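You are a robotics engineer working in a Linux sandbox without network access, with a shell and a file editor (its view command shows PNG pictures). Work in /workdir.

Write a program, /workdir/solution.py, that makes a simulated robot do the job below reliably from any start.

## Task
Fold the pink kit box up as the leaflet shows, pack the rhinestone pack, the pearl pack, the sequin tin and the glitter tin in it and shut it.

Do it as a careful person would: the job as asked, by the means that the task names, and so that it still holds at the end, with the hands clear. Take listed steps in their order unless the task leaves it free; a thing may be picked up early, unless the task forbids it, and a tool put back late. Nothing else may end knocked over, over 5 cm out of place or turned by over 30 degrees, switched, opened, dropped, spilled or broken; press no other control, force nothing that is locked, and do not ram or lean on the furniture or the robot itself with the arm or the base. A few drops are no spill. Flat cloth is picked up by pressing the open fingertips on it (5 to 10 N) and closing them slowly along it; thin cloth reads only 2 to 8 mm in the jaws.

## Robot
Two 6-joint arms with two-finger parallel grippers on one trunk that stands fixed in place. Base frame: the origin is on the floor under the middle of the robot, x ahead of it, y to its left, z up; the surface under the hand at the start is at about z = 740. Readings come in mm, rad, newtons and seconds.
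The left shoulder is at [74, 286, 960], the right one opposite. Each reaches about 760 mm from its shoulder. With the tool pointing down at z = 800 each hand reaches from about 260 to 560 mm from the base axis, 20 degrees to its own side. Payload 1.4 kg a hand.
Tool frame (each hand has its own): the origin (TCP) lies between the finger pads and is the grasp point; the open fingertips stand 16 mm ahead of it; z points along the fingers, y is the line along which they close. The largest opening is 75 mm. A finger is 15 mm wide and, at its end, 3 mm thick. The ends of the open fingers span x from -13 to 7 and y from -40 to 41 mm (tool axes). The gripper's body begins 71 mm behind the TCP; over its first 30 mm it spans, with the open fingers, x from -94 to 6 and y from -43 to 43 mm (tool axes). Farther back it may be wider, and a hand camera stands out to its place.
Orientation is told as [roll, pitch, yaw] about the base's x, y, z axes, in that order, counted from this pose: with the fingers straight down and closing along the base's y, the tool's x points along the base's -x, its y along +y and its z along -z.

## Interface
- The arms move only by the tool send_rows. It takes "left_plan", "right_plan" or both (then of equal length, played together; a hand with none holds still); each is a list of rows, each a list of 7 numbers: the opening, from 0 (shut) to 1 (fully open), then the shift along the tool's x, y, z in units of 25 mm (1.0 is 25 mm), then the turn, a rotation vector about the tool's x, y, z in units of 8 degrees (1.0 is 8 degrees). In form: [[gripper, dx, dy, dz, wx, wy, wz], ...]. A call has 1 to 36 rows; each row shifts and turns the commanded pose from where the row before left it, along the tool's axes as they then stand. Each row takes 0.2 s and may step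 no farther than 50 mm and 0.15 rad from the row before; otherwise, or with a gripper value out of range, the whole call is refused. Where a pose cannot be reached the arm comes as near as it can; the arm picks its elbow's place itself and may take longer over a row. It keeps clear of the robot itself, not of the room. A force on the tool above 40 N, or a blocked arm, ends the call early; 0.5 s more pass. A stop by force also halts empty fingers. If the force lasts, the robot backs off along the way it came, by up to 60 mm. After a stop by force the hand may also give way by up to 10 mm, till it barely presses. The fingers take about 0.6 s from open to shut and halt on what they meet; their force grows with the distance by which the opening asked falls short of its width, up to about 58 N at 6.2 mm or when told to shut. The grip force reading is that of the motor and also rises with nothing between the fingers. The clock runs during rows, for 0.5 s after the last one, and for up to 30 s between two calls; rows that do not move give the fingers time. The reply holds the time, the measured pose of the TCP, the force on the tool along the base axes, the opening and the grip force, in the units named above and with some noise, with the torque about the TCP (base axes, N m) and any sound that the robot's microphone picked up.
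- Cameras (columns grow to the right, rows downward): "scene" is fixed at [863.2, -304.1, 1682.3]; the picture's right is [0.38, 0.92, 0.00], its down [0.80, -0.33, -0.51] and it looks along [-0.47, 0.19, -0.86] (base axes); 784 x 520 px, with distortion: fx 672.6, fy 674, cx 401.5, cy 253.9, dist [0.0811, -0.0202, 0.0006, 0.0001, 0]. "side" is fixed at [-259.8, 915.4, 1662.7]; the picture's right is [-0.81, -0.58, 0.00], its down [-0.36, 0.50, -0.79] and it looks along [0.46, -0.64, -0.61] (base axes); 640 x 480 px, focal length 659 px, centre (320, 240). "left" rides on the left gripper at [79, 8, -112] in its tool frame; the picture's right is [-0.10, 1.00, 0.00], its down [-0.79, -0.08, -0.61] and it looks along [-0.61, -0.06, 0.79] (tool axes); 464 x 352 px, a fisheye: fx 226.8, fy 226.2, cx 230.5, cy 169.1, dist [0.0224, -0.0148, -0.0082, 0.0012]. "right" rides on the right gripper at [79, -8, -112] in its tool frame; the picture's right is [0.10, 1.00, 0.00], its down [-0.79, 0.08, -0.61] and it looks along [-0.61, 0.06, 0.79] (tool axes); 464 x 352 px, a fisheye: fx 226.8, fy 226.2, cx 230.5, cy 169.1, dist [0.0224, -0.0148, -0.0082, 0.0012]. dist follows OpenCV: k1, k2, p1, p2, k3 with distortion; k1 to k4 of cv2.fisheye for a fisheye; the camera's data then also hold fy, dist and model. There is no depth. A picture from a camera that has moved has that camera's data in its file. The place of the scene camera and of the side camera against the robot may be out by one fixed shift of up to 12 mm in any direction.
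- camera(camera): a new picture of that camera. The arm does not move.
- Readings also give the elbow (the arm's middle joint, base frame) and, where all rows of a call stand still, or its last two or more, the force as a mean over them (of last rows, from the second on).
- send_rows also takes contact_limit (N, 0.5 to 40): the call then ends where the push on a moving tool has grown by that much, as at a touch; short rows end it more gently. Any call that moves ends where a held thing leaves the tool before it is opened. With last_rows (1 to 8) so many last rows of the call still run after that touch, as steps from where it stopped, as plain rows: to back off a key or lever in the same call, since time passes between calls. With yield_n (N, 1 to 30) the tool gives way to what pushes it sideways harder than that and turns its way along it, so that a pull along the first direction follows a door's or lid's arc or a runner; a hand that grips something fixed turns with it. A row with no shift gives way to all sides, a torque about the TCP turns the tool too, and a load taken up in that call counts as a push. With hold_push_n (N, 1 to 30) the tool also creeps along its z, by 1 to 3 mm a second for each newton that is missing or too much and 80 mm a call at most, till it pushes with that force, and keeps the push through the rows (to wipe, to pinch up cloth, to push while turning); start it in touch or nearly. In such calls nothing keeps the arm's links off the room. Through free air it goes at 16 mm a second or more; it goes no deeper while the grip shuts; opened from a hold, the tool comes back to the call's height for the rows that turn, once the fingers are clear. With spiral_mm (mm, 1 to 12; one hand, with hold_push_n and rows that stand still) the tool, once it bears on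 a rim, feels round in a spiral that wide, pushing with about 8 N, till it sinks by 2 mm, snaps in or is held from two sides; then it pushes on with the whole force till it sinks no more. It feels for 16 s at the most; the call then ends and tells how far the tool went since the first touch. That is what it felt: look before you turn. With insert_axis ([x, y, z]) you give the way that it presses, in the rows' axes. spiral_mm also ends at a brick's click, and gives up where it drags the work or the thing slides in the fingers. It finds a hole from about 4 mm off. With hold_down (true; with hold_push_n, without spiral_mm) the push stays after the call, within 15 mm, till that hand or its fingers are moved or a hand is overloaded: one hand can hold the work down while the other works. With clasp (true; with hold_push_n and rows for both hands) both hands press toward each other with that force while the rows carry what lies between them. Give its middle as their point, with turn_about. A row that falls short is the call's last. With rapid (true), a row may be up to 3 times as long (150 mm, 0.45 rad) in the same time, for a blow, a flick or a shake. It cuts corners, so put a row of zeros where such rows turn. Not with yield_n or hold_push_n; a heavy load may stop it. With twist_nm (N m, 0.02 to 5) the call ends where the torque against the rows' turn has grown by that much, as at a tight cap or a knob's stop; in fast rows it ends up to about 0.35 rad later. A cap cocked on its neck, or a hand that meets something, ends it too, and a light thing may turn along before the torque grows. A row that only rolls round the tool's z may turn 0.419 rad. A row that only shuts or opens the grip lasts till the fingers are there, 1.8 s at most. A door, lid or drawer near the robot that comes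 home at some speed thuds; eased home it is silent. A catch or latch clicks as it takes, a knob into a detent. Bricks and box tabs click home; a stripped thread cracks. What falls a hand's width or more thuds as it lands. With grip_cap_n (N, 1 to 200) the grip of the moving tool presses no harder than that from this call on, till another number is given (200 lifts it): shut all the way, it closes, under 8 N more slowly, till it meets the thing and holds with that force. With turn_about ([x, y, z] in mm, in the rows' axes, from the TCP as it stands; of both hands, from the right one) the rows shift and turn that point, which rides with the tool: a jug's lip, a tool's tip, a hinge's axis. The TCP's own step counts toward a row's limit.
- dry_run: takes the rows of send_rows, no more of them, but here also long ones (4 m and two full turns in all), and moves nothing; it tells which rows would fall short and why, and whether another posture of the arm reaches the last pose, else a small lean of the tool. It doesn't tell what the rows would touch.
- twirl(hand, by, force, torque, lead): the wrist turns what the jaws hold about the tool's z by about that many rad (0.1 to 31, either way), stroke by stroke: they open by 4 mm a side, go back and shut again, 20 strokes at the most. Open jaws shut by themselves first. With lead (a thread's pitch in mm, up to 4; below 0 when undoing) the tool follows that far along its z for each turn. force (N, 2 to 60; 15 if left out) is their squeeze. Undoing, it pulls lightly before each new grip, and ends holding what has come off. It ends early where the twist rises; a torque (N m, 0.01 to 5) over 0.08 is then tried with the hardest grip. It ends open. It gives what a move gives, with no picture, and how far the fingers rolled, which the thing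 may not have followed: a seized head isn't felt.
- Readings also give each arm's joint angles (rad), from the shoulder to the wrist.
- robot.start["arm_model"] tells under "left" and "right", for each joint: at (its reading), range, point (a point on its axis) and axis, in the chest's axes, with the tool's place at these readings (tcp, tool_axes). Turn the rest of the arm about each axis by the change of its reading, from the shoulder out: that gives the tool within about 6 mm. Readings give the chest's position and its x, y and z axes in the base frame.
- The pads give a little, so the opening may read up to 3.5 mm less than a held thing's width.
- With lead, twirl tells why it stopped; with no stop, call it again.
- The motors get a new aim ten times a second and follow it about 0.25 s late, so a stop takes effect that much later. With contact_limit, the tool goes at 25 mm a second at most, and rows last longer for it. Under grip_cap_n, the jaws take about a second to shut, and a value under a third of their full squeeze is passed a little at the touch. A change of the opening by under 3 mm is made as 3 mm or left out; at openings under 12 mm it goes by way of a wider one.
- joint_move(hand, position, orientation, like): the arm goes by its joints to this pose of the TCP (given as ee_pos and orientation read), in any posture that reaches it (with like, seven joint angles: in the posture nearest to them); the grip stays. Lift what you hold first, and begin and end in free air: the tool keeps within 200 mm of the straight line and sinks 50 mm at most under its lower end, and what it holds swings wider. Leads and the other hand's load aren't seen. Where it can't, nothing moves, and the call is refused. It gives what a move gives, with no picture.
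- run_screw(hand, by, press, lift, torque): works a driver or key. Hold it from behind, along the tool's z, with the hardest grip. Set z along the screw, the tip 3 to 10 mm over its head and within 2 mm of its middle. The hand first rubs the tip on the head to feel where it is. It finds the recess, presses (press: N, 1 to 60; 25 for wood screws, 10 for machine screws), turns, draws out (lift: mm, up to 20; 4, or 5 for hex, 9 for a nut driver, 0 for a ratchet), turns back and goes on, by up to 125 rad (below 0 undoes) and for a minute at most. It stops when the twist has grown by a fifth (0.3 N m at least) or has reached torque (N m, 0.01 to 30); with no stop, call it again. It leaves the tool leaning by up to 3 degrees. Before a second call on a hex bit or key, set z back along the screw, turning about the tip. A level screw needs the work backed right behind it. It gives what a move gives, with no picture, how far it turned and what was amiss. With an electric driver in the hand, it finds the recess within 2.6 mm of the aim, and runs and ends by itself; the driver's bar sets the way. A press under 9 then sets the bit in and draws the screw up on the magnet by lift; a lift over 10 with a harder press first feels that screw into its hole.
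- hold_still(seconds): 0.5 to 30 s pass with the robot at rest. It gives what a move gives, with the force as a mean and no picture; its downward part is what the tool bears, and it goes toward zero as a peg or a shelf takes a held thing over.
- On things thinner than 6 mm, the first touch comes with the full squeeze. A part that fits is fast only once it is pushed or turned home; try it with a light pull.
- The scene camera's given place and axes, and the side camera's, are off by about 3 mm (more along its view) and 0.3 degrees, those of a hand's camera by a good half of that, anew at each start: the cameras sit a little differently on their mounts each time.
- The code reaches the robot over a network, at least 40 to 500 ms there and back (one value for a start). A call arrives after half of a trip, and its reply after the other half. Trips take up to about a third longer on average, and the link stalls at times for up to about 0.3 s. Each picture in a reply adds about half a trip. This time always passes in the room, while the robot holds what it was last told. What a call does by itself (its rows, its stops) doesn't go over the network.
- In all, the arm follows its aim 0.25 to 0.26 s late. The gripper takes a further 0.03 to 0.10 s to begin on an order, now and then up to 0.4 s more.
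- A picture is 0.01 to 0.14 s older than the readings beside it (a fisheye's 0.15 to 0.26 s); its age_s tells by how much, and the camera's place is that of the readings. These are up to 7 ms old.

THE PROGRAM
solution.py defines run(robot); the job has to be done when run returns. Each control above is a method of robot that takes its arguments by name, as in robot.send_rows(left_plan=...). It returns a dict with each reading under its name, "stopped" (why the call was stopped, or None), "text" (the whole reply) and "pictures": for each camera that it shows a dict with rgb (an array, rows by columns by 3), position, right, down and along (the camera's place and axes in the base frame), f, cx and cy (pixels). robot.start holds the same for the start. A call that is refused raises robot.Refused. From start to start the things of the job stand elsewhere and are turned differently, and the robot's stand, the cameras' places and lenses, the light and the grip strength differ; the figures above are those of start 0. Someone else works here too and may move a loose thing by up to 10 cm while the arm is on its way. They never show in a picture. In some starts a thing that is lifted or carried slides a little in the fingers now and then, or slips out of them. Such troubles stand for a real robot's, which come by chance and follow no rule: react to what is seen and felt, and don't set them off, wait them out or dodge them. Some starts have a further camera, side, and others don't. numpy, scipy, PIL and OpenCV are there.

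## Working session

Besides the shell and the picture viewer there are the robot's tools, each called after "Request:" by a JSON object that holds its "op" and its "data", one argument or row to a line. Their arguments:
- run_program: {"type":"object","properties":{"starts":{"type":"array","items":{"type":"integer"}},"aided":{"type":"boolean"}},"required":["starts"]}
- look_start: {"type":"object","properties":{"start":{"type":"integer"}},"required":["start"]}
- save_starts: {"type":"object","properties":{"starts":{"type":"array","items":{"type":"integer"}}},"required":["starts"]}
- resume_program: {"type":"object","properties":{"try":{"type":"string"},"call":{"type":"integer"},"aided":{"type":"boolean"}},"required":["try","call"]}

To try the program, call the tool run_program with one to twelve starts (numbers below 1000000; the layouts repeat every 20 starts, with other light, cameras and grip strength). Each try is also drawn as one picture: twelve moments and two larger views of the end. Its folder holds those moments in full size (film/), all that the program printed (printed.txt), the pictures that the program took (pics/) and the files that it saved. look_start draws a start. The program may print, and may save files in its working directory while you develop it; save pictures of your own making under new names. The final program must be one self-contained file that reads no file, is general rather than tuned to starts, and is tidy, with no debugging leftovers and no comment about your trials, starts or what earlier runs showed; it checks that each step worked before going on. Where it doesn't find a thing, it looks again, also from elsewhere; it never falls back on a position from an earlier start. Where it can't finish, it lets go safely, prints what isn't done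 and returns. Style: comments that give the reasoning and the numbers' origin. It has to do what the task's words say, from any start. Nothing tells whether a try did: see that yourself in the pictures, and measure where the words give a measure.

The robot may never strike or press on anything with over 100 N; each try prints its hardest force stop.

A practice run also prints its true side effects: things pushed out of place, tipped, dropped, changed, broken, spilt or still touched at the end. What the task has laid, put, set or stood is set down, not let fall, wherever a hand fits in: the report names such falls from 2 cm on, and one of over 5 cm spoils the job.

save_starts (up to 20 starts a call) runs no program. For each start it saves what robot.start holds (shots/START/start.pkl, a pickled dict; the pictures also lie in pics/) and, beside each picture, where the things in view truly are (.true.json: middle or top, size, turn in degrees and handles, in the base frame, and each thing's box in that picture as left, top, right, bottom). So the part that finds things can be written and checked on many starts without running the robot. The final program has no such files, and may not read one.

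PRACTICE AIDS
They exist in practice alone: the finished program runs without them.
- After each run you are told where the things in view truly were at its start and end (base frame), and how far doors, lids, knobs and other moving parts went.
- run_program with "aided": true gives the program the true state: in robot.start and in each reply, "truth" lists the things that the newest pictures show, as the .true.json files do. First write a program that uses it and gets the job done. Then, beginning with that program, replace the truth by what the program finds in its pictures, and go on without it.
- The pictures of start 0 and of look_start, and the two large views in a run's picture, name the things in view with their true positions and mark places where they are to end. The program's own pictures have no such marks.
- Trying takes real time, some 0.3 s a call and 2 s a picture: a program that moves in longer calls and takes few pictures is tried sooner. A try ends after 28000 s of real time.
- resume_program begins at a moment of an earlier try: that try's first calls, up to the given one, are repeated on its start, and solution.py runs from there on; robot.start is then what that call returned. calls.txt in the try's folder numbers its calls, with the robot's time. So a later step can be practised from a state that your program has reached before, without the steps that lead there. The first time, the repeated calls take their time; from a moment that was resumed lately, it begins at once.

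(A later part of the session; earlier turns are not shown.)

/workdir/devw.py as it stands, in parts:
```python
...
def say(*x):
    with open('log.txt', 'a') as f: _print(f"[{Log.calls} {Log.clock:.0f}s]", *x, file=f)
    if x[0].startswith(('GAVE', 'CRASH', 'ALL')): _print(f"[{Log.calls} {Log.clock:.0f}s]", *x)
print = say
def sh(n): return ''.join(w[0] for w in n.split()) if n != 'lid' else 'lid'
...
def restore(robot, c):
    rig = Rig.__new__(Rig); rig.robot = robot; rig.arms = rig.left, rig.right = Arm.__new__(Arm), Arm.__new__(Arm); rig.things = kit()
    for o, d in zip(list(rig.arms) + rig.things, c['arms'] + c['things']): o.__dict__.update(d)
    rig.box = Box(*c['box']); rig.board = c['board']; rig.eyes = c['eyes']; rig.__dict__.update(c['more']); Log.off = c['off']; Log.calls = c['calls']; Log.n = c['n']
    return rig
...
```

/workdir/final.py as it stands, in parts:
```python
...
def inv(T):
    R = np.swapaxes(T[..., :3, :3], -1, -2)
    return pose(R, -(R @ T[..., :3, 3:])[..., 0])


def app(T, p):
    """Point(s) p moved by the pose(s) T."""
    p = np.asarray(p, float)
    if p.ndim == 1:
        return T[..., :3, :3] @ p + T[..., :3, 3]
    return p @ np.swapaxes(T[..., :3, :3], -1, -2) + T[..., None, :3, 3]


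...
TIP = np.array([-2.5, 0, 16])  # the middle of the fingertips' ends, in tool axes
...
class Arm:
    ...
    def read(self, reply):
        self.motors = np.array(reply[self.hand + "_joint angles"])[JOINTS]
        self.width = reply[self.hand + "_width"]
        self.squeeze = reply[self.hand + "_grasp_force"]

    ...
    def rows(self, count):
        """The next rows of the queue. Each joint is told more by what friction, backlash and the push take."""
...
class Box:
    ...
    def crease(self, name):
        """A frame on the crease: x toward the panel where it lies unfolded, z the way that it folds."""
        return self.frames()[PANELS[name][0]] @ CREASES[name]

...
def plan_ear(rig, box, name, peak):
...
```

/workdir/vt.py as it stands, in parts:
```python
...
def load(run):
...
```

Request:
{"op": "run_program", "data": {
  "starts": [0,1,3,10],
  "aided": true
}}

```text
start 0: the program ran to its end; ended at 1115 s after 575 calls; force stops 0; side effects: none; picture: runs/047_start0/film.png
truly, at the start (base frame, mm): pink kit box middle [410.0, 119.0, 750.0], turned 3.0 degrees; rhinestone pack middle [325.0, -286.0, 758.0], turned 16.0 degrees; pink kit box inside top [410.0, 121.0, 752.0], turned 3.0 degrees; pearl pack middle [462.0, -312.0, 758.0], turned 48.0 degrees; sequin tin middle [332.0, -145.0, 758.0], turned 22.0 degrees; glitter tin middle [333.0, -395.0, 755.0], turned -139.0 degrees; pink kit box left front ear middle [308.0, 1.0, 750.0], turned to -0.0 degrees (shut 90.0, open 0.0); pink kit box left side middle [302.0, 113.0, 750.0], turned to -0.0 degrees (shut 90.0, open 0.0); teal project board middle [375.0, 58.0, 744.0], turned -89.0 degrees; pink kit box front wall middle [416.0, 6.0, 750.0], turned to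 -0.0 degrees (shut 90.0, open 0.0); pink kit box wall top middle [418.0, -24.0, 750.0], turned to 0.0 degrees (shut 90.0, open 0.0); pink kit box inner wall middle [419.0, -53.0, 750.0], turned to 0.0 degrees (shut 90.0, open 0.0); pink kit box left back ear middle [297.0, 226.0, 750.0], turned to 0.0 degrees (shut 90.0, open 0.0); pink kit box back wall middle [404.0, 232.0, 750.0], turned to -0.0 degrees (shut 90.0, open 0.0); pink kit box right front ear middle [524.0, 12.0, 750.0], turned to -0.0 degrees (shut 90.0, open 0.0); pink kit box right side middle [518.0, 125.0, 750.0], turned to 0.0 degrees (shut 90.0, open 0.0)
truly, at the end (base frame, mm): pink kit box middle [381.0, 114.0, 751.0], turned -4.0 degrees; rhinestone pack middle [325.0, -286.0, 758.0], turned 16.0 degrees; pink kit box inside top [381.0, 115.0, 752.0], turned -4.0 degrees; pearl pack middle [462.0, -312.0, 758.0], turned 48.0 degrees; sequin tin middle [332.0, -145.0, 758.0], turned 22.0 degrees; glitter tin middle [333.0, -395.0, 755.0], turned -139.0 degrees; pink kit box left lid wing middle [299.0, 345.0, 751.0], turned to 0.1 degrees (shut 90.0, open 0.0); pink kit box lid flap middle [404.0, 438.0, 751.0], turned to 0.3 degrees (shut 90.0, open 0.0); pink kit box lid middle [397.0, 334.0, 750.0], turned to 0.8 degrees (shut 90.0, open 0.0); pink kit box left back ear middle [309.0, 231.0, 778.0], turned to 8.5 degrees (shut 90.0, open 0.0); pink kit box right lid wing middle [494.0, 331.0, 751.0], turned to 0.0 degrees (shut 90.0, open 0.0); pink kit box back wall middle [389.0, 227.0, 751.0], turned to -1.0 degrees (shut 90.0, open 0.0); pink kit box right back ear middle [473.0, 220.0, 778.0], turned to 0.2 degrees (shut 90.0, open 0.0); pink t-shirt middle [437.0, 640.0, 762.0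], its own corners (two of the hem, then the upper outer ends) [[386.0, 617.0, 743.0], [441.0, 646.0, 742.0], [469.0, 578.0, 741.0], [393.0, 755.0, 741.0]], the middle of its top edge [482.0, 675.0, 742.0], 22% lying open; pink kit box left side middle [297.0, 120.0, 777.0], turned to 83.3 degrees (shut 90.0, open 0.0); pink kit box inner wall middle [369.0, -58.0, 750.0], turned to 0.3 degrees (shut 90.0, open 0.0)
truly, parts that move: pink kit box left front ear turns from 90 (shut) to 0 (open) degrees: -0 at the start, -10.5 to -0 on the way, -1.3 at the end; pink kit box left side turns from 90 (shut) to 0 (open) degrees: -0 at the start, -0 to 139.7 on the way, 83.3 at the end; pink kit box front wall turns from 90 (shut) to 0 (open) degrees: -0 at the start, -0 to 1 on the way, 0.2 at the end; pink kit box wall top turns from 90 (shut) to 0 (open) degrees: 0 at the start, -0.3 to 0 on the way, -0.2 at the end; pink kit box inner wall turns from 90 (shut) to 0 (open) degrees: 0 at the start, 0 to 0.3 on the way, 0.3 at the end; pink kit box left back ear turns from 90 (shut) to 0 (open) degrees: 0 at the start, -10.4 to 15.3 on the way, 8.5 at the end; pink kit box back wall turns from 90 (shut) to 0 (open) degrees: -0 at the start, -3.4 to 0.3 on the way, -1 at the end; pink kit box right front ear turns from 90 (shut) to 0 (open) degrees: -0 at the start, -11.4 to 0.2 on the way, 0.2 at the end
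[571 1106s] GAVE UP the left back ear does not stay in

start 1: the program ran to its end; ended at 758 s after 451 calls; force stops 1, the hardest at 40 N; side effects: none; picture: runs/047_start1/film.png
truly, at the start (base frame, mm): pink kit box middle [434.0, 218.0, 750.0], turned -1.0 degrees; rhinestone pack middle [310.0, -183.0, 758.0], turned 163.0 degrees; pink kit box inside top [434.0, 220.0, 752.0], turned -1.0 degrees; pearl pack middle [413.0, -173.0, 758.0], turned 26.0 degrees; sequin tin middle [552.0, -68.0, 758.0], turned 44.0 degrees; glitter tin middle [405.0, -14.0, 758.0], turned -172.0 degrees; pink kit box left side middle [326.0, 220.0, 750.0], turned to -0.0 degrees (shut 90.0, open 0.0); pink kit box left front ear middle [324.0, 108.0, 750.0], turned to -0.0 degrees (shut 90.0, open 0.0); teal project board middle [434.0, 220.0, 744.0], turned -91.0 degrees; pink kit box front wall middle [432.0, 105.0, 750.0], turned to -0.0 degrees (shut 90.0, open 0.0); pink kit box wall top middle [432.0, 75.0, 750.0], turned to -0.0 degrees (shut 90.0, open 0.0); pink kit box left back ear middle [328.0, 333.0, 750.0], turned to 0.0 degrees (shut 90.0, open 0.0); pink kit box inner wall middle [431.0, 46.0, 750.0], turned to -0.0 degrees (shut 90.0, open 0.0); pink kit box back wall middle [436.0, 331.0, 750.0], turned to -0.0 degrees (shut 90.0, open 0.0); pink kit box right side middle [542.0, 216.0, 750.0], turned to -0.0 degrees (shut 90.0, open 0.0); pink kit box right front ear middle [540.0, 104.0, 750.0], turned to -0.0 degrees (shut 90.0, open 0.0)
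truly, at the end (base frame, mm): pink kit box middle [440.0, 215.0, 750.0], turned -1.0 degrees; rhinestone pack middle [310.0, -183.0, 758.0], turned 163.0 degrees; pink kit box inside top [440.0, 217.0, 752.0], turned -1.0 degrees; pearl pack middle [413.0, -173.0, 758.0], turned 26.0 degrees; sequin tin middle [552.0, -68.0, 758.0], turned 44.0 degrees; glitter tin middle [405.0, -14.0, 758.0], turned -172.0 degrees; pink kit box left lid wing middle [344.0, 441.0, 751.0], turned to 0.0 degrees (shut 90.0, open 0.0); pink kit box left back ear middle [339.0, 329.0, 768.0], turned to 0.1 degrees (shut 90.0, open 0.0); pink kit box lid middle [442.0, 436.0, 751.0], turned to -0.1 degrees (shut 90.0, open 0.0); pink kit box back wall middle [441.0, 328.0, 751.0], turned to 0.0 degrees (shut 90.0, open 0.0); pink kit box lid flap middle [443.0, 540.0, 750.0], turned to -0.0 degrees (shut 90.0, open 0.0); pink kit box left side middle [338.0, 216.0, 768.0], turned to 39.9 degrees (shut 90.0, open 0.0); pink kit box right lid wing middle [540.0, 439.0, 751.0], turned to -0.0 degrees (shut 90.0, open 0.0); teal project board middle [435.0, 219.0, 744.0], turned -91.0 degrees; pink kit box right back ear middle [549.0, 327.0, 751.0], turned to 0.0 degrees (shut 90.0, open 0.0); pink kit box left front ear middle [337.0, 104.0, 767.0], turned to -0.0 degrees (shut 90.0, open 0.0)
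truly, parts that move: pink kit box left side turns from 90 (shut) to 0 (open) degrees: -0 at the start, -0 to 70.7 on the way, 39.9 at the end; pink kit box left front ear turns from 90 (shut) to 0 (open) degrees: -0 at the start, -0 to -0 on the way, -0 at the end; pink kit box front wall turns from 90 (shut) to 0 (open) degrees: -0 at the start, -0 to 0.1 on the way, 0.1 at the end; pink kit box wall top turns from 90 (shut) to 0 (open) degrees: -0 at the start, -0.1 to -0 on the way, -0.1 at the end; pink kit box left back ear turns from 90 (shut) to 0 (open) degrees: 0 at the start, 0 to 0.1 on the way, 0.1 at the end; pink kit box inner wall turns from 90 (shut) to 0 (open) degrees: -0 at the start, -0 to -0 on the way, -0 at the end; pink kit box back wall turns from 90 (shut) to 0 (open) degrees: -0 at the start, -0 to 0.1 on the way, 0 at the end; pink kit box right side turns from 90 (shut) to 0 (open) degrees: -0 at the start, -0 to -0 on the way, -0 at the end
[448 752s] GAVE UP the left side does not stay up

start 3: the program ran to its end; ended at 1252 s after 591 calls; force stops 0; side effects: none; picture: runs/047_start3/film.png
truly, at the start (base frame, mm): pink kit box middle [329.0, 206.0, 750.0], turned 1.0 degrees; rhinestone pack middle [293.0, -128.0, 758.0], turned 169.0 degrees; pink kit box inside top [329.0, 208.0, 752.0], turned 1.0 degrees; pearl pack middle [479.0, -104.0, 758.0], turned -178.0 degrees; sequin tin middle [368.0, -44.0, 758.0], turned -78.0 degrees; glitter tin middle [402.0, -238.0, 756.0], turned 10.0 degrees; pink kit box front wall middle [330.0, 93.0, 750.0], turned to -0.0 degrees (shut 90.0, open 0.0); pink kit box wall top middle [330.0, 63.0, 750.0], turned to 0.0 degrees (shut 90.0, open 0.0);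 pink kit box inner wall middle [331.0, 34.0, 750.0], turned to 0.0 degrees (shut 90.0, open 0.0); pink kit box left front ear middle [222.0, 93.0, 750.0], turned to -0.0 degrees (shut 90.0, open 0.0); teal project board middle [329.0, 208.0, 744.0], turned -89.0 degrees; pink kit box left side middle [221.0, 205.0, 750.0], turned to -0.0 degrees (shut 90.0, open 0.0); pink kit box right front ear middle [438.0, 95.0, 750.0], turned to -0.0 degrees (shut 90.0, open 0.0); pink kit box right side middle [437.0, 208.0, 750.0], turned to -0.0 degrees (shut 90.0, open 0.0); pink kit box back wall middle [327.0, 320.0, 750.0], turned to -0.0 degrees (shut 90.0, open 0.0); pink kit box left back ear middle [219.0, 318.0, 750.0], turned to 0.0 degrees (shut 90.0, open 0.0)
truly, at the end (base frame, mm): pink kit box middle [394.0, 208.0, 750.0], turned 1.0 degrees; rhinestone pack middle [293.0, -128.0, 758.0], turned 169.0 degrees; pink kit box inside top [394.0, 210.0, 752.0], turned 1.0 degrees; pearl pack middle [479.0, -104.0, 758.0], turned -178.0 degrees; sequin tin middle [368.0, -44.0, 758.0], turned -78.0 degrees; glitter tin middle [402.0, -239.0, 756.0], turned 10.0 degrees; pink kit box left lid wing middle [293.0, 431.0, 751.0], turned to 0.0 degrees (shut 90.0, open 0.0); pink kit box left back ear middle [291.0, 319.0, 768.0], turned to 0.0 degrees (shut 90.0, open 0.0); pink kit box lid middle [390.0, 429.0, 751.0], turned to -0.1 degrees (shut 90.0, open 0.0); pink kit box lid flap middle [389.0, 533.0, 751.0], turned to 0.0 degrees (shut 90.0, open 0.0); pink kit box back wall middle [392.0, 321.0, 751.0], turned to 0.1 degrees (shut 90.0, open 0.0); pink kit box right lid wing middle [488.0, 434.0, 751.0], turned to 0.0 degrees (shut 90.0, open 0.0); pink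 kit box right back ear middle [480.0, 322.0, 776.0], turned to -5.6 degrees (shut 90.0, open 0.0); pink kit box left side middle [292.0, 207.0, 768.0], turned to 40.8 degrees (shut 90.0, open 0.0); teal project board middle [329.0, 208.0, 744.0], turned -89.0 degrees; pink kit box right side middle [479.0, 209.0, 777.0], turned to 83.0 degrees (shut 90.0, open 0.0)
truly, parts that move: pink kit box front wall turns from 90 (shut) to 0 (open) degrees: -0 at the start, -0 to 0.2 on the way, 0.1 at the end; pink kit box wall top turns from 90 (shut) to 0 (open) degrees: 0 at the start, -0.1 to 0 on the way, -0.1 at the end; pink kit box inner wall turns from 90 (shut) to 0 (open) degrees: 0 at the start, 0 to 0 on the way, -0 at the end; pink kit box left front ear turns from 90 (shut) to 0 (open) degrees: -0 at the start, -0 to 0.2 on the way, 0.1 at the end; pink kit box left side turns from 90 (shut) to 0 (open) degrees: -0 at the start, -0 to 72.1 on the way, 40.8 at the end; pink kit box right front ear turns from 90 (shut) to 0 (open) degrees: -0 at the start, -18.4 to -0 on the way, -5.6 at the end; pink kit box right side turns from 90 (shut) to 0 (open) degrees: -0 at the start, -0 to 142.8 on the way, 83 at the end; pink kit box back wall turns from 90 (shut) to 0 (open) degrees: -0 at the start, -0.2 to 0.2 on the way, 0.1 at the end
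[588 1245s] GAVE UP the left side does not stay up

start 10: the program ran to its end; ended at 798 s after 479 calls; force stops 1, the hardest at 47 N; side effects: none; picture: runs/047_start10/film.png
truly, at the start (base frame, mm): pink kit box middle [385.0, 65.0, 750.0], turned -1.0 degrees; rhinestone pack middle [365.0, -179.0, 758.0], turned 112.0 degrees; pink kit box inside top [385.0, 67.0, 752.0], turned -1.0 degrees; pearl pack middle [265.0, -118.0, 758.0], turned -83.0 degrees; sequin tin middle [279.0, -210.0, 758.0], turned -78.0 degrees; glitter tin middle [260.0, -299.0, 758.0], turned 15.0 degrees; pink kit box left side middle [277.0, 67.0, 750.0], turned to -0.0 degrees (shut 90.0, open 0.0); pink kit box left front ear middle [275.0, -46.0, 750.0], turned to -0.0 degrees (shut 90.0, open 0.0); pink kit box front wall middle [383.0, -48.0, 750.0], turned to -0.0 degrees (shut 90.0, open 0.0); teal project board middle [385.0, 67.0, 744.0], turned -91.0 degrees; pink kit box wall top middle [383.0, -78.0, 750.0], turned to -0.0 degrees (shut 90.0, open 0.0); pink kit box left back ear middle [278.0, 179.0, 750.0], turned to 0.0 degrees (shut 90.0, open 0.0); pink kit box inner wall middle [382.0, -107.0, 750.0], turned to -0.0 degrees (shut 90.0, open 0.0); pink kit box back wall middle [386.0, 179.0, 750.0], turned to -0.0 degrees (shut 90.0, open 0.0); pink kit box right side middle [493.0, 64.0, 750.0], turned to -0.0 degrees (shut 90.0, open 0.0); pink kit box right front ear middle [491.0, -49.0, 750.0], turned to -0.0 degrees (shut 90.0, open 0.0)
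truly, at the end (base frame, mm): pink kit box middle [452.0, 88.0, 750.0], turned 3.0 degrees; rhinestone pack middle [365.0, -179.0, 758.0], turned 112.0 degrees; pink kit box inside top [452.0, 90.0, 752.0], turned 3.0 degrees; pearl pack middle [265.0, -118.0, 758.0], turned -83.0 degrees; sequin tin middle [279.0, -210.0, 758.0], turned -78.0 degrees; glitter tin middle [260.0, -299.0, 758.0], turned 15.0 degrees; pink kit box left lid wing middle [343.0, 308.0, 751.0], turned to 0.0 degrees (shut 90.0, open 0.0); pink kit box lid flap middle [436.0, 413.0, 750.0], turned to 0.0 degrees (shut 90.0, open 0.0); pink kit box lid middle [441.0, 309.0, 751.0], turned to -0.1 degrees (shut 90.0, open 0.0); pink kit box left back ear middle [359.0, 196.0, 776.0], turned to -1.3 degrees (shut 90.0, open 0.0); pink t-shirt middle [437.0, 640.0, 762.0], its own corners (two of the hem, then the upper outer ends) [[386.0, 617.0, 743.0], [441.0, 646.0, 742.0], [469.0, 578.0, 741.0], [393.0, 755.0, 741.0]], the middle of its top edge [482.0, 675.0, 742.0], 22% lying open; pink kit box right lid wing middle [538.0, 318.0, 751.0], turned to 0.0 degrees (shut 90.0, open 0.0); pink kit box back wall middle [446.0, 201.0, 751.0], turned to 0.0 degrees (shut 90.0, open 0.0); pink kit box inner wall middle [460.0, -84.0, 751.0], turned to -0.0 degrees (shut 90.0, open 0.0); pink kit box left front ear middle [370.0, -28.0, 776.0], turned to -1.3 degrees (shut 90.0, open 0.0); pink kit box right back ear middle [554.0, 206.0, 751.0], turned to 0.1 degrees (shut 90.0, open 0.0)
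truly, parts that move: pink kit box left side turns from 90 (shut) to 0 (open) degrees: -0 at the start, -0 to 135 on the way, 79.5 at the end; pink kit box left front ear turns from 90 (shut) to 0 (open) degrees: -0 at the start, -1.4 to -0 on the way, -1.3 at the end; pink kit box front wall turns from 90 (shut) to 0 (open) degrees: -0 at the start, -0 to 0.2 on the way, 0 at the end; pink kit box wall top turns from 90 (shut) to 0 (open) degrees: -0 at the start, -0 to -0 on the way, 0 at the end; pink kit box left back ear turns from 90 (shut) to 0 (open) degrees: 0 at the start, -1.4 to 0.1 on the way, -1.3 at the end; pink kit box inner wall turns from 90 (shut) to 0 (open) degrees: -0 at the start, -0 to -0 on the way, -0 at the end; pink kit box back wall turns from 90 (shut) to 0 (open) degrees: -0 at the start, -0.1 to 0.2 on the way, 0 at the end; pink kit box right side turns from 90 (shut) to 0 (open) degrees: -0 at the start, -0 to 0.2 on the way, 0.2 at the end
[476 792s] GAVE UP the left side does not stay up
```

```bash
cd /workdir; cut -c1-150 runs/047_start0/log.txt; echo; head -32 runs/047_start1/log.txt | cut -c1-150
```

```text
[125 163s] cal  8 5 4 4 1 1 1 2 1 1 2 13 6 2 3 x 6 3 x 1 1 2 1 3 off [-9.  3.] ['scene', 'side']
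[125 163s] MARK the sides true: 
[133 172s] L25 inspect (401,121,3) e(-0,-0,0) ls=0/-0
[142 190s]  pinch ls l y0 f-1 r0 t17: 0>26 g 0,0,4,16,15,13,11,0
[150 196s] L26 inspect (400,121,3) e(-1,-0,0) ls=4/4
[162 218s] STOP stopped in row 5 (left hand): the held thing left the tool; the commanded pose is now the measured one @ lift<fold<fold_<raise_flap
[165 223s]  pinch ls l y-28 f-1 r12 t36: 4>53 g 0,0,0,14,13,11,9,7,7,5,4,0,0,0
[173 229s] L27 inspect (402,122,3) e(-1,-0,0) ls=13/14
[187 260s]  pinch ls l y-28 f-1 r0 t30: 13>52 g 0,0,5,8,8,11,10,8,6,8,7,22,21
[195 266s] L28 inspect (404,122,3) e(-0,0,0) ls=23/25
[207 295s]  pinch ls l y-55 f-1 r0 t30: 23>66 g 0,0,0,10,6,6,6,6,6,12,11
[215 301s] L29 inspect (407,122,3) e(0,-0,0) ls=30/32
[226 327s]  pinch ls l y-55 f-1 r0 t30: 30>45 g 0,0,2,6,4,4,3,1,1,0
[234 333s] L30 inspect (407,122,3) e(0,0,0) ls=36/38
[245 358s]  pinch ls l y-55 f-1 r0 t30: 36>51 g 0,0,0,2,2,2,1,0,0,0
[253 365s] L31 inspect (407,122,3) e(-1,0,0) ls=39/41
[264 390s]  pinch ls l y-55 f-1 r0 t30: 39>55 g 0,0,0,1,3,2,1,0,0,0
[272 397s] L32 inspect (407,122,3) e(-0,-1,0) ls=40/42
[283 422s]  pinch ls l y-55 f-1 r0 t30: 40>56 g 0,0,1,1,1,1,2,0,0,0
[291 429s] L33 inspect (408,122,3) e(-0,-1,0) ls=41/43
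[295 450s]  pinch ls l y-28 f-1 r12 t32: 41>138 g 0,0,0
[303 456s] L34 inspect (408,122,3) e(0,-0,-0) ls=69/70
[307 478s]  pinch ls l y-55 f-1 r0 t26: 69>146 g 0,4,3
[315 484s] L35 inspect (408,122,3) e(-1,-0,-0) ls=79/81
[319 509s]  pinch ls l y-28 f-1 r24 t32: 79>146 g 0,3,2
[327 515s] L36 inspect (408,122,3) e(-0,-0,-0) ls=81/82
[331 542s]  pinch ls l y-28 f-1 r24 t32: 81>151 g 0,4,3
[339 548s] L37 inspect (409,123,3) e(-0,-0,-0) ls=82/83
[342 555s] L38 bring (409,123,3) e(-0,0,-0)
[342 555s] drag to (367,118,0)
[350 571s] L39 drag (367,118,0) e(0,0,0)
[358 578s] L40 inspect (367,118,-0) e(-0,0,-0) rs=1/0
[368 604s]  pinch rs l y0 f1 r0 t17: 1>26 g 0,0,2,15,14,12,10,8,8
[376 610s] L41 inspect (367,118,-0) e(0,0,-0) rs=9/8
[386 635s]  pinch rs l y55 f1 r12 t24: 9>40 g 0,1,10,9,6,7,5,5,4
[394 642s] L42 inspect (366,118,0) e(0,-0,0) rs=18/18
[403 666s]  pinch rs l y55 f1 r12 t24: 18>50 g 0,10,7,4,6,5,4,4
[411 672s] L43 inspect (365,118,0) e(0,-0,0) rs=24/25
[425 703s]  pinch rs l y55 f1 r12 t24: 24>59 g 0,0,8,8,8,9,8,5,7,4,6,14,13
[433 710s] L44 inspect (359,117,1) e(0,0,1) rs=31/31
[444 736s]  pinch rs l y0 f1 r0 t36: 31>45 g 0,6,7,4,5,4,4,1,1,1
[452 742s] L45 inspect (358,117,1) e(-0,0,1) rs=38/38
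[463 768s]  pinch rs l y0 f1 r0 t36: 38>52 g 0,1,2,2,1,3,2,2,1,1
[471 774s] L46 inspect (358,117,1) e(-0,-1,1) rs=43/43
[475 794s]  pinch rs l y0 f1 r0 t32: 43>140 g 0,4,4
[483 800s] L47 inspect (357,117,1) e(-1,-1,1) rs=73/74
[487 822s]  pinch rs l y0 f1 r0 t32: 73>146 g 0,4,3
[495 828s] L48 inspect (356,117,0) e(-0,-1,0) rs=81/82
[499 852s]  pinch rs l y0 f1 r0 t32: 81>146 g 0,4,3
[507 858s] L49 inspect (356,117,0) e(-1,-1,0) rs=82/84
[507 858s] MARK the ears true: ls82 rs84
[507 858s]  plan fold_ear: l 4
[521 910s] L50 fold_ea (359,117,-0) e(-0,0,-0) ls=82/83 lbe=9/9
[521 910s]  plan fold_ear: l 8
[535 960s] L51 fold_ea (362,117,-1) e(-1,0,-0) ls=82/83 lbe=10/10
[535 960s]  plan fold_ear: l 12
[549 1012s] L52 fold_ea (365,116,-2) e(-0,-0,-0) ls=82/83 lbe=11/10
[549 1012s]  plan fold_ear: l 15
[563 1063s] L53 fold_ea (368,116,-3) e(-1,-0,-0) ls=83/83 lbe=10/10
[563 1063s]  plan fold_ear: l 20
[571 1106s] GAVE UP the left back ear does not stay in
[575 1115s] MARK end true: ls83 lbe8 rs83

[115 167s] cal  22 1 2 2 2 2 3 1 3 1 1 8 7 8 2 4 2 1 2 1 0 1 off [  6. -10.] ['scene', 'side']
[115 167s] MARK the sides true: 
[123 174s] L23 inspect (440,208,-1) e(-0,-0,-0) ls=0/-0
[130 190s]  pinch ls l y0 f1 r0 t17: 0>13 g 0,0,0,14,12,0
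[138 196s] L24 inspect (440,208,-1) e(0,-0,-0) ls=1/1
[140 203s] STOP stopped in row 19 (left hand): the force on the tool passed its limit at 40 N (the readings are from after the stop); the commanded po
[142 205s] letting go: stopped in row 19 (left hand): the force on the tool passed its limit at 40 N (the readings are from after the stop); the comma
[151 214s] L25 inspect (440,208,-1) e(-0,-0,-0) ls=1/1
[161 241s]  pinch ls l y0 f1 r0 t17: 1>26 g 0,0,1,14,13,12,10,8,7
[169 248s] L26 inspect (439,207,-1) e(-0,-0,-0) ls=9/9
[181 277s]  pinch ls l y0 f1 r12 t30: 9>48 g 0,0,0,12,11,9,6,7,5,5,5
[189 284s] L27 inspect (440,207,-1) e(0,-1,-0) ls=22/22
[201 314s]  pinch ls l y0 f1 r12 t30: 22>64 g 0,0,0,11,7,4,6,7,2,3,3
[209 320s] L28 inspect (441,207,-1) e(0,-1,0) ls=30/32
[220 348s]  pinch ls l y28 f1 r12 t30: 30>45 g 0,0,0,6,5,4,3,0,0,0
[228 354s] L29 inspect (441,207,-1) e(-0,0,0) ls=35/36
[239 382s]  pinch ls l y28 f1 r12 t30: 35>50 g 0,0,0,2,1,2,2,0,0,0
[247 388s] L30 inspect (442,207,-1) e(-0,-0,0) ls=38/39
[258 416s]  pinch ls l y28 f1 r12 t30: 38>54 g 0,0,0,1,1,1,1,0,0,0
[266 422s] L31 inspect (442,207,-1) e(0,-0,0) ls=38/39
[277 450s]  pinch ls l y28 f1 r12 t30: 38>54 g 0,0,0,1,1,1,2,0,0,0
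[285 456s] L32 inspect (442,206,-1) e(-0,-0,0) ls=38/39
[296 484s]  pinch ls l y28 f1 r12 t30: 38>54 g 0,0,0,0,0,2,2,0,0,0
[304 490s] L33 inspect (443,206,-1) e(-0,-1,0) ls=38/40
[315 517s]  pinch ls l y28 f1 r12 t30: 38>54 g 0,0,0,0,1,1,1,0,0,0
[323 524s] L34 inspect (443,206,-1) e(0,-1,0) ls=38/40
[334 551s]  pinch ls l y28 f1 r12 t30: 38>54 g 0,0,0,0,2,0,1,0,0,0
[342 557s] L35 inspect (443,206,-1) e(-0,0,0) ls=38/40
[353 585s]  pinch ls l y28 f1 r12 t30: 38>54 g 0,0,0,0,0,1,1,0,0,0
[361 591s] L36 inspect (443,206,-1) e(-0,-0,0) ls=38/40
[372 618s]  pinch ls l y28 f1 r12 t30: 38>54 g 0,0,0,0,1,1,2,0,0,0
[380 624s] L37 inspect (444,205,-1) e(0,-0,0) ls=38/40
```

```bash
cd /workdir && grep -v inspect runs/047_start10/log.txt | cut -c1-130 | head -40; echo; grep -v inspect runs/047_start3/log.txt | cut -c1-130 | head -24; cat > rw.py <<'E'
"""rw.py run from to [hand]: per-call rows"""
import sys,pickle,numpy as np
exec(open('final.py').read())
R=pickle.load(open(f'runs/{sys.argv[1]}/rows.pkl','rb'))
for c,ctl,st,t,A in R:
    if int(sys.argv[2])<=c<=int(sys.argv[3]):
        print(c,ctl[:4],'<'.join(s[:7] for s in st[:3] if s not in('play','_logged')),'%.0f'%t,*[f"| {app(a['pose'],TIP).round().astype(int)} e{(app(a['pose'],TIP)-app(a['goal'],TIP)).round().astype(int)} w{a['w']:.0f} g{a['g']:.0f} F{np.round(a['f']).astype(int)}" for h,a in zip('lr',A) if h in (sys.argv[4:] or ['lr'])[0]])
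E
python3 rw.py 047_start0 508 519
```

```text
[135 171s] cal  x x x 57 3 3 6 5 1 2 2 2 3 2 7 7 3 4 3 2 3 2 x 1 1 1 off [-8. -8.] ['scene', 'side']
[135 171s] MARK the sides true: 
[153 208s]  pinch ls l y0 f-1 r0 t17: 0>26 g 0,0,3,14,12,11,10,7,7
[176 247s]  pinch ls l y-55 f-1 r0 t36: 8>57 g 0,0,0,9,14,12,11,9,6,8,9,7,6,7
[198 286s]  pinch ls l y0 f-1 r12 t36: 24>75 g 0,0,0,12,8,4,7,3,4,4,6,13,14
[219 336s]  pinch ls l y0 f-1 r12 t36: 35>49 g 0,0,0,0,6,4,4,4,0,1,0
[238 368s]  pinch ls l y0 f-1 r12 t36: 37>51 g 0,0,0,3,3,4,2,0,0,0
[257 400s]  pinch ls l y0 f-1 r12 t36: 37>51 g 0,0,0,2,2,3,2,0,0,0
[276 433s]  pinch ls l y0 f-1 r12 t36: 38>52 g 0,0,0,1,2,2,2,0,0,0
[295 465s]  pinch ls l y0 f-1 r12 t36: 38>52 g 0,0,0,2,1,4,1,0,0,0
[314 497s]  pinch ls l y0 f-1 r12 t36: 38>52 g 0,0,0,3,2,2,2,0,0,0
[333 530s]  pinch ls l y0 f-1 r12 t36: 38>52 g 0,0,0,2,2,2,2,0,1,0
[352 562s]  pinch ls l y0 f-1 r12 t36: 38>52 g 0,0,0,3,3,2,2,0,0,0
[371 594s]  pinch ls l y0 f-1 r12 t36: 38>52 g 0,0,0,2,2,2,1,1,0,1
[390 626s]  pinch ls l y0 f-1 r12 t36: 38>52 g 0,0,0,3,3,2,2,0,0,1
[409 659s]  pinch ls l y0 f-1 r12 t36: 38>52 g 0,0,0,3,2,2,2,0,0,0
[428 691s]  pinch ls l y0 f-1 r12 t36: 38>52 g 0,0,0,0,3,2,2,0,0,0
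[449 727s]  pinch ls l y0 f-1 r12 t36: 38>66 g 0,0,0,3,3,2,2,0,2,0,0,0
[460 751s] STOP stopped in row 30 (right hand): the force on the tool passed its limit at 47 N (the readings are from after the st
[462 753s] letting go: stopped in row 30 (right hand): the force on the tool passed its limit at 47 N (the readings are from after
[476 792s]  pinch ls l y0 f-1 r12 t26: 60>146 g 0,4,4
[476 792s] GAVE UP the left side does not stay up
[479 798s] MARK end true: ls80

[120 221s] cal  10 6 4 2 2 2 2 1 x 1 1 2 15 9 7 3 1 1 3 1 1 1 1 off [  2. -11.] ['scene', 'side']
[120 221s] MARK the sides true: 
[136 261s]  pinch rs l y0 f1 r0 t17: 0>20 g 0,4,11,10,8,5,5
[157 306s]  pinch rs l y0 f1 r12 t36: 5>55 g 0,9,11,10,8,5,8,5,3,3,6,6
[180 356s]  pinch rs l y0 f1 r12 t36: 20>67 g 0,5,9,8,10,8,6,6,5,16,13,14,9,9
[199 397s]  pinch rs l y0 f1 r0 t36: 33>47 g 0,4,4,4,2,4,2,0,0,0
[211 430s]  pinch rs l y0 f1 r0 t32: 41>138 g 0,5,5
[223 464s]  pinch rs l y-28 f1 r0 t32: 79>146 g 0,3,2
[234 482s] L31 bring (311,193,-0) e(1,-1,-0)
[234 482s] drag to (391,197,0)
[242 502s] L32 drag (388,196,0) e(1,-1,0)
[260 538s]  pinch ls l y0 f-1 r0 t17: 1>26 g 0,0,0,0,13,12,10,10,0
[279 580s]  pinch ls l y0 f-1 r0 t17: 2>28 g 0,0,0,0,13,11,10,8,7,6
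[300 625s]  pinch ls l y0 f-1 r0 t30: 8>47 g 0,0,0,0,12,11,9,7,8,6,5,5
[320 670s]  pinch ls l y0 f-1 r0 t30: 20>62 g 0,0,0,10,7,3,7,2,6,6,6
[341 716s]  pinch ls l y0 f-1 r0 t30: 29>74 g 0,0,0,0,11,7,7,2,4,3,14,14
[360 757s]  pinch ls l y0 f-1 r0 t30: 34>50 g 0,0,0,5,4,3,2,1,0,0
[379 798s]  pinch ls l y0 f-1 r0 t30: 38>53 g 0,0,0,2,4,1,2,1,0,0
[398 838s]  pinch ls l y0 f-1 r0 t30: 38>53 g 0,0,0,1,2,2,2,1,0,0
[417 879s]  pinch ls l y0 f-1 r0 t30: 39>55 g 0,0,0,2,2,1,1,0,0,0
[436 919s]  pinch ls l y0 f-1 r0 t30: 39>55 g 0,0,0,1,3,1,2,0,0,0
[455 959s]  pinch ls l y0 f-1 r0 t30: 39>55 g 0,0,0,1,2,2,1,0,0,0
[474 1000s]  pinch ls l y0 f-1 r0 t30: 39>55 g 0,0,0,2,2,2,2,0,0,0
[493 1041s]  pinch ls l y0 f-1 r0 t30: 39>55 g 0,0,0,1,2,2,2,0,0,0
508 send travel<park 870 | [309 428 915] e[ 3 -3  1] w75 g0 F[2 0 1] | [ 303 -372  915] e[1 0 0] w75 g0 F[-1  0  0]
509 send travel<fold_ea 874 | [308 429 915] e[ 3 -2  1] w75 g0 F[2 0 2] | [357 -57 812] e[-1  1  0] w0 g44 F[ 0 -1  2]
510 send fold_ea<fold_ea 877 | [308 429 916] e[ 3 -1  1] w75 g0 F[2 0 1] | [353 -59 749] e[-4 -1 -3] w0 g44 F[ 2  2 18]
511 send travel<fold_ea 883 | [243 230 816] e[ 2 -2 -2] w0 g44 F[1 2 0] | [353 -59 749] e[-4 -1 -3] w0 g44 F[ 2  2 18]
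512 send fold_ea<fold_ea 887 | [278 192 778] e[-17  23  -2] w0 g45 F[2 2 0] | [353 -60 748] e[-4 -2 -4] w0 g44 F[ 1  2 18]
513 hold wait<fold_ea<fold_ea 896 | [278 180 777] e[-17  10  -3] w0 g44 F[0 1 1] | [354 -59 749] e[-4 -1 -3] w0 g43 F[ 1  1 18]
514 send fold_ea<fold_ea 899 | [298 228 830] e[ 3 -5  0] w0 g45 F[ 0  1 -4] | [354 -59 749] e[-4 -1 -3] w0 g44 F[ 1  0 19]
515 send release<fold_ea 902 | [299 228 831] e[ 4 -5  1] w0 g44 F[ 0 -1 -1] | [358 -58 812] e[0 0 0] w0 g44 F[-1  0 -2]
516 send travel<park 906 | [299 228 831] e[ 4 -5  1] w0 g44 F[ 0  0 -1] | [ 305 -371  915] e[0 0 0] w0 g44 F[1 0 0]
517 send travel<peer 909 | [294 176 868] e[ 2 -3 -2] w75 g0 F[-2  2  0] | [ 305 -371  914] e[0 0 0] w0 g44 F[2 1 0]
518 hold wait<view<view_ 910 | [294 176 868] e[ 2 -3 -2] w75 g0 F[-2  1  0] | [ 305 -371  914] e[0 0 0] w0 g44 F[1 0 1]
```

View /workdir/runs/047_start0/film.png

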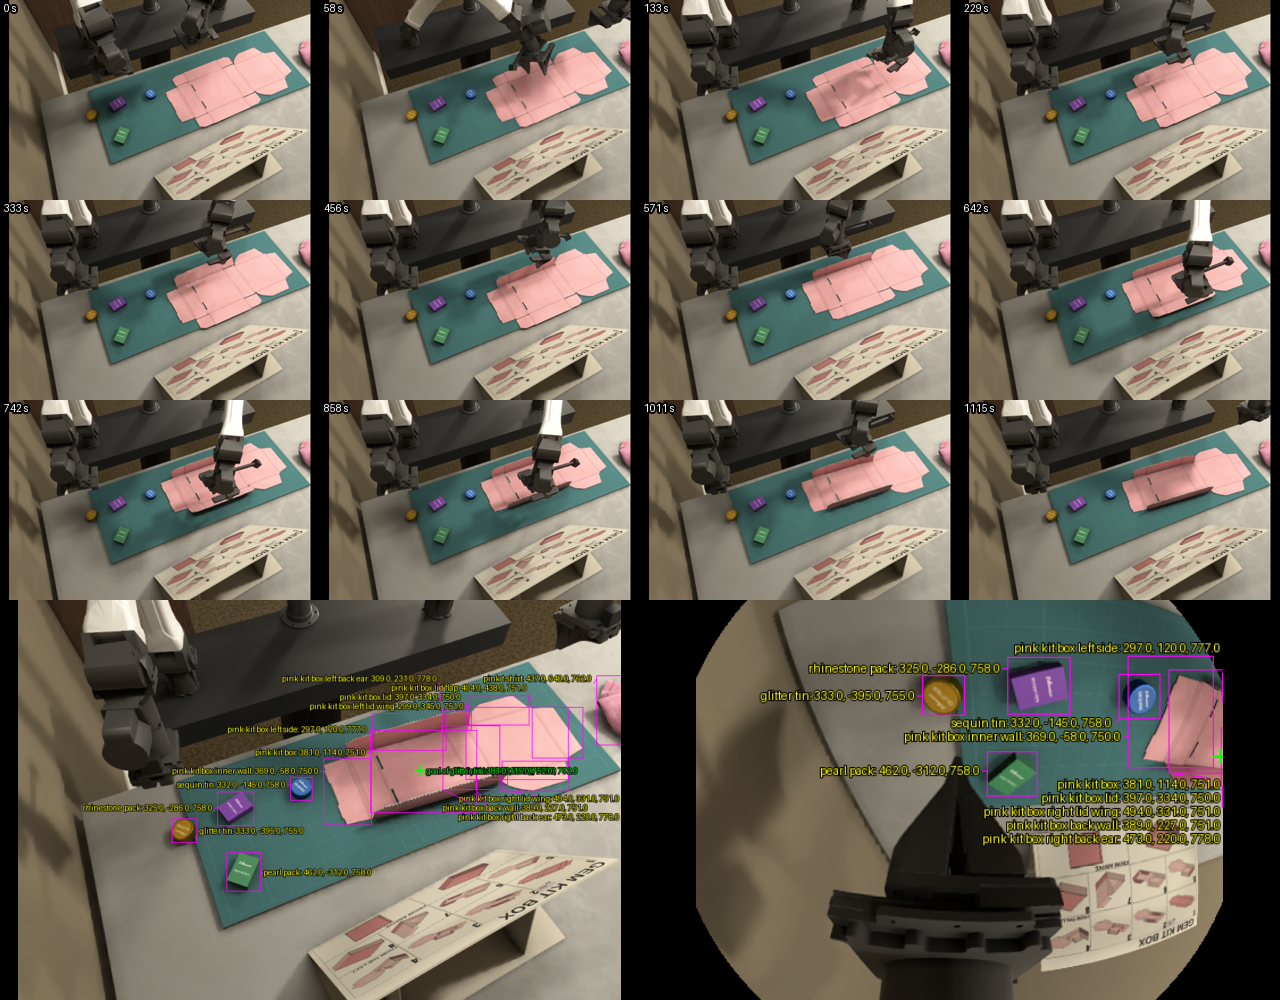

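```bash
cd /workdir && grep -n "def ear_pose" -A52 dev3.py | cut -c1-230 | head -75
```

```text
93:def ear_poses(box,name,R,angles,r=38):
94-    C=box.crease(name);h=C[:3,1]*np.sign(C[2,1]);p=(FINGERS-TIP)@np.swapaxes(R,1,2);low=p@h<25;G=[]
95-    for t in np.radians(angles):
96-        e=C[:3,0]*math.cos(t)+C[:3,2]*math.sin(t);n=C[:3,2]*math.cos(t)-C[:3,0]*math.sin(t)
97-        tip=C[:3,3]+e*(r-((p@e)*low).sum(1)/low.sum(1))[:,None]-n*(1.5+np.where(low,p@n,-99).max(1))[:,None]
98-        G.append(pose(R,tip-R@TIP))
99-    return np.stack(G,1)
100-def fold_ear(D,name,peak=138):
101-    box=D.box;th0=box.angles[name];sv=-1 if 'front' in name else 1;opts=[];angles=np.r_[np.linspace(th0-16,peak,12)]
102-    pts=[(0,-sv*v) for v in(175,115,60)]+[(u,sv*-175) for u in(-55,55)]+[(u,-175) for u in(-55,55)];pc=[0,0,3,1,1,4,4]
103-    for a in(D.L,D.R):
104-        az=heading(box.crease(name)[:3,3]-a.foot);xh,tw,by=grid(np.arange(-105,106,15),np.arange(-90,91,30),[0,10,20,30,40]);m=(by>0)|(tw==0);xh,tw,by=xh[m],tw[m],by[m]
105-        G=ear_poses(box,name,lean(az+180+xh,az+tw,by),angles);G=np.concatenate([shift(45*Z)@G[:,:1],G],1)
106-        i,q,sc=rate(D,a,G,by*.25+abs(xh)*.01,0,[box,box.folded({PANELS[name][0]:93})],but=[name]);q=q[:,[0,1,4,7,10,12]]
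107-        if len(i): opts.append((a,(G[i],q,sc,np.c_[xh,tw,by][i],0),holders(D,D.other(a),pts,pc,[box,box.folded({name:90})])))
108-    a,G,HG,_=pair(D,opts);o=D.other(a);B0=box.T
109-    if getattr(o,'held',None) is None or gap(o.held,HG[1])[0]>3:
110-        for b in(a,o):
111-            if getattr(b,'held',None) is not None: unhold(D,b);b.held=None
112-        D.park(a);hold(D,o,HG);o.held=HG[1]
113-    D.travel(a,G[0],0);a.touch=TIP;fresh(D,a)
114-    for g in G[1:]: a.to(g,12)
115-    D.play();D.wait(8);D.peek(a.hand);top=dict(D.box.angles)
116-    expect={name:.65*(peak-11)}
117-    for g in G[-2:5:-1]: a.to(g,12)
118-    D.go(a,shift(50*Z)@a.goal,15);D.peek(a.hand);side=PANELS[name][0]
119-    print(name,f'peak {top[name]:.0f} side {top[side]:.0f} -> {D.box.angles[name]:.1f} side {D.box.angles[side]:.0f} drift',(D.box.T-B0)[:2,3])
```

```bash
cd /workdir && cat > t4.py <<'E'
import sys,pickle;exec(open('final.py').read());exec(open('devw.py').read())
rig=restore(None,pickle.load(open('runs/047_start0/ck_507.pkl','rb')))
w=plan_ear(rig,rig.box,'left back ear',162);F=rig.box.crease('left back ear');print(F.round(2))
for G in w.poses: print(app(inv(rig.box.T)@G,TIP).round(),app(inv(F)@G,TIP).round(),end=';')
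print(G[:3,:3].round(2),app(inv(rig.box.T)@w.holder.poses[-1],TIP).round())
E
python3 t4.py; python3 rw.py 047_start10 455 463;  python3 rw.py 047_start1 137 142 l; sed -n '/^\[45[0-9]/p' runs/047_start10/log.txt
```

```text
458 send travel<park 740 | [309 429 921] e[ 4 -2  6] w75 g0 F[ 1 -1 -1] | [ 298 -367  916] e[-7  4  1] w75 g0 F[-1  0  0]
459 send travel<hover 745 | [309 429 921] e[ 4 -2  6] w75 g0 F[0 0 0] | [296   5 827] e[1 1 0] w75 g0 F[-1 -6 -1]
460 send bend_ov<fold 751 | [309 428 921] e[ 4 -3  6] w75 g0 F[0 0 0] | [320   8 760] e[-5  5  1] w26 g1 F[-2  0  2]
461 join resync<bend_ov 752 | [309 428 921] e[ 0 -1  0] w75 g0 F[0 0 1] | [320   8 759] e[0 0 0] w26 g0 F[-4 -1  3]
462 join resync<bend_ov 753 | [309 428 921] e[0 0 0] w75 g0 F[0 0 0] | [319  10 760] e[-1  1  1] w26 g1 F[3 3 1]
463 send release<let_go 755 | [309 428 921] e[ 0 -1  0] w75 g0 F[0 0 1] | [363  43 770] e[ 29  35 -16] w44 g1 F[-12  -9  -1]
139 send hover<fold 199 | [335 209 826] e[ 0 -1  1] w75 g0 F[3 0 0]
140 send lift<fold 203 | [334 207 751] e[-5 -3  0] w64 g0 F[0 2 2]
141 join resync<lift 204 | [334 207 752] e[0 0 1] w64 g0 F[2 0 0]
142 join resync<lift 205 | [334 207 751] e[0 0 0] w64 g0 F[1 0 0]
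[457 734s] L43 inspect (383,58,-1) e(-0,-0,0) ls=48/50Traceback (most recent call last):
  File "/workdir/t4.py", line 3, in <module>
    w=plan_ear(rig,rig.box,'left back ear',162);F=rig.box.crease('left back ear');print(F.round(2))
                                                                                  ~~~~~^^^^^^^^^^^^
  File "<string>", line 10, in say
AttributeError: 'numpy.ndarray' object has no attribute 'startswith'
```

```bash
cd /workdir && sed -i "s/if x\[0\].startswith/if str(x[0]).startswith/; s/^print = say/if __name__ != '__main__': print = say/" devw.py && python3 t4.py; python3 rw.py 047_start10 463 472; sed -n '/^\[4[67][0-9]/p' runs/047_start10/log.txt | cut -c1-200
```

```text
[[-1.0000e-02 -1.4000e-01  9.9000e-01  2.7021e+02]
 [ 1.0000e+00 -0.0000e+00  1.0000e-02  2.0092e+02]
 [-0.0000e+00  9.9000e-01  1.4000e-01  7.7675e+02]
 [ 0.0000e+00  0.0000e+00  0.0000e+00  1.0000e+00]]
[-114.  116.   67.] [ 31.  45. -23.];[-114.  116.   22.] [ 31.  -0. -29.];[-103.  122.   24.] [ 37.  -0. -18.];[-90. 124.  26.] [40. -0. -4.];[-77. 122.  27.] [38. -0.  8.];[-69. 120.  29.] [36. -0. 17.];[-60. 116.  30.] [31. -0. 25.];[-53. 108.  31.] [23. -0. 33.];[-47.  97.  31.] [12. -0. 38.];[-46.  83.  32.] [-1. -0. 39.];[-48.  72.  31.] [-12.  -0.  38.];[-52.  62.  31.] [-23.  -0.  33.];[-61.  53.  30.] [-32.  -0.  25.];[[ 0.42  0.9  -0.07]
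 [ 0.89 -0.43 -0.16]
 [-0.17  0.   -0.98]] [  -0. -175.    2.]
463 send release<let_go 755 | [309 428 921] e[ 0 -1  0] w75 g0 F[0 0 1] | [363  43 770] e[ 29  35 -16] w44 g1 F[-12  -9  -1]
464 send travel<park 760 | [309 428 921] e[ 0 -1  0] w75 g0 F[0 0 0] | [ 304 -369  914] e[-1  2 -1] w44 g0 F[3 0 0]
465 send travel<hover 766 | [397 112 827] e[2 0 0] w75 g0 F[-4  2  0] | [ 304 -369  914] e[-1  2 -1] w44 g0 F[2 0 0]
466 hold wait<view<view_ 767 | [397 112 827] e[2 0 0] w75 g0 F[-2  2  0] | [ 304 -369  914] e[-1  2 -1] w44 g0 F[2 0 1]
468 send hover<inspect 768 | [290 115 826] e[ 0  1 -1] w75 g0 F[ 3 -2  0] | [ 304 -369  914] e[-1  2 -1] w44 g0 F[2 1 2]
469 hold wait<view<view_ 770 | [289 115 826] e[ 0  1 -1] w75 g0 F[ 2 -2 -1] | [ 304 -369  914] e[-1  2 -1] w44 g0 F[1 0 0]
[460 751s] STOP stopped in row 30 (right hand): the force on the tool passed its limit at 47 N (the readings are from after the stop); the commanded pose is now the measured one @ bend_over<fold<fold_
[462 753s] letting go: stopped in row 30 (right hand): the force on the tool passed its limit at 47 N (the readings are from after the stop); the commanded pose is now the measured one
[472 770s] L44 inspect (444,80,3) e(1,-0,-0) ls=60/62
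[476 792s]  pinch ls l y0 f-1 r12 t26: 60>146 g 0,4,4
[476 792s] GAVE UP the left side does not stay up
[479 798s] MARK end true: ls80
```

```bash
cd /workdir && grep -n "def holders" -A22 dev3.py | cut -c1-260; grep -h "ear peak" runs/0{27,28,29,30,31}_start10/printed.txt | cut -c1-120
```

```text
left back ear peak 136 side 93 -> 80.5 side 75 drift [0. 0.]
right back ear peak 80 side 92 -> 45.5 side 82 drift [ 0. -1.]
left front ear peak 127 side 84 -> 74.5 side 84 drift [0. 0.]
right front ear peak 122 side 89 -> 71.7 side 89 drift [0. 0.]
right back ear peak 138 side 92 -> 81.5 side 82 drift [0. 0.]
left back ear peak 156 side 69 -> 93.0 side 69 drift [0. 0.]
right back ear peak 154 side 79 -> 91.3 side 76 drift [0. 0.]
left front ear peak 153 side 67 -> 91.0 side 67 drift [-1.  0.]
right front ear peak 157 side 70 -> 93.3 side 70 drift [1. 0.]
```

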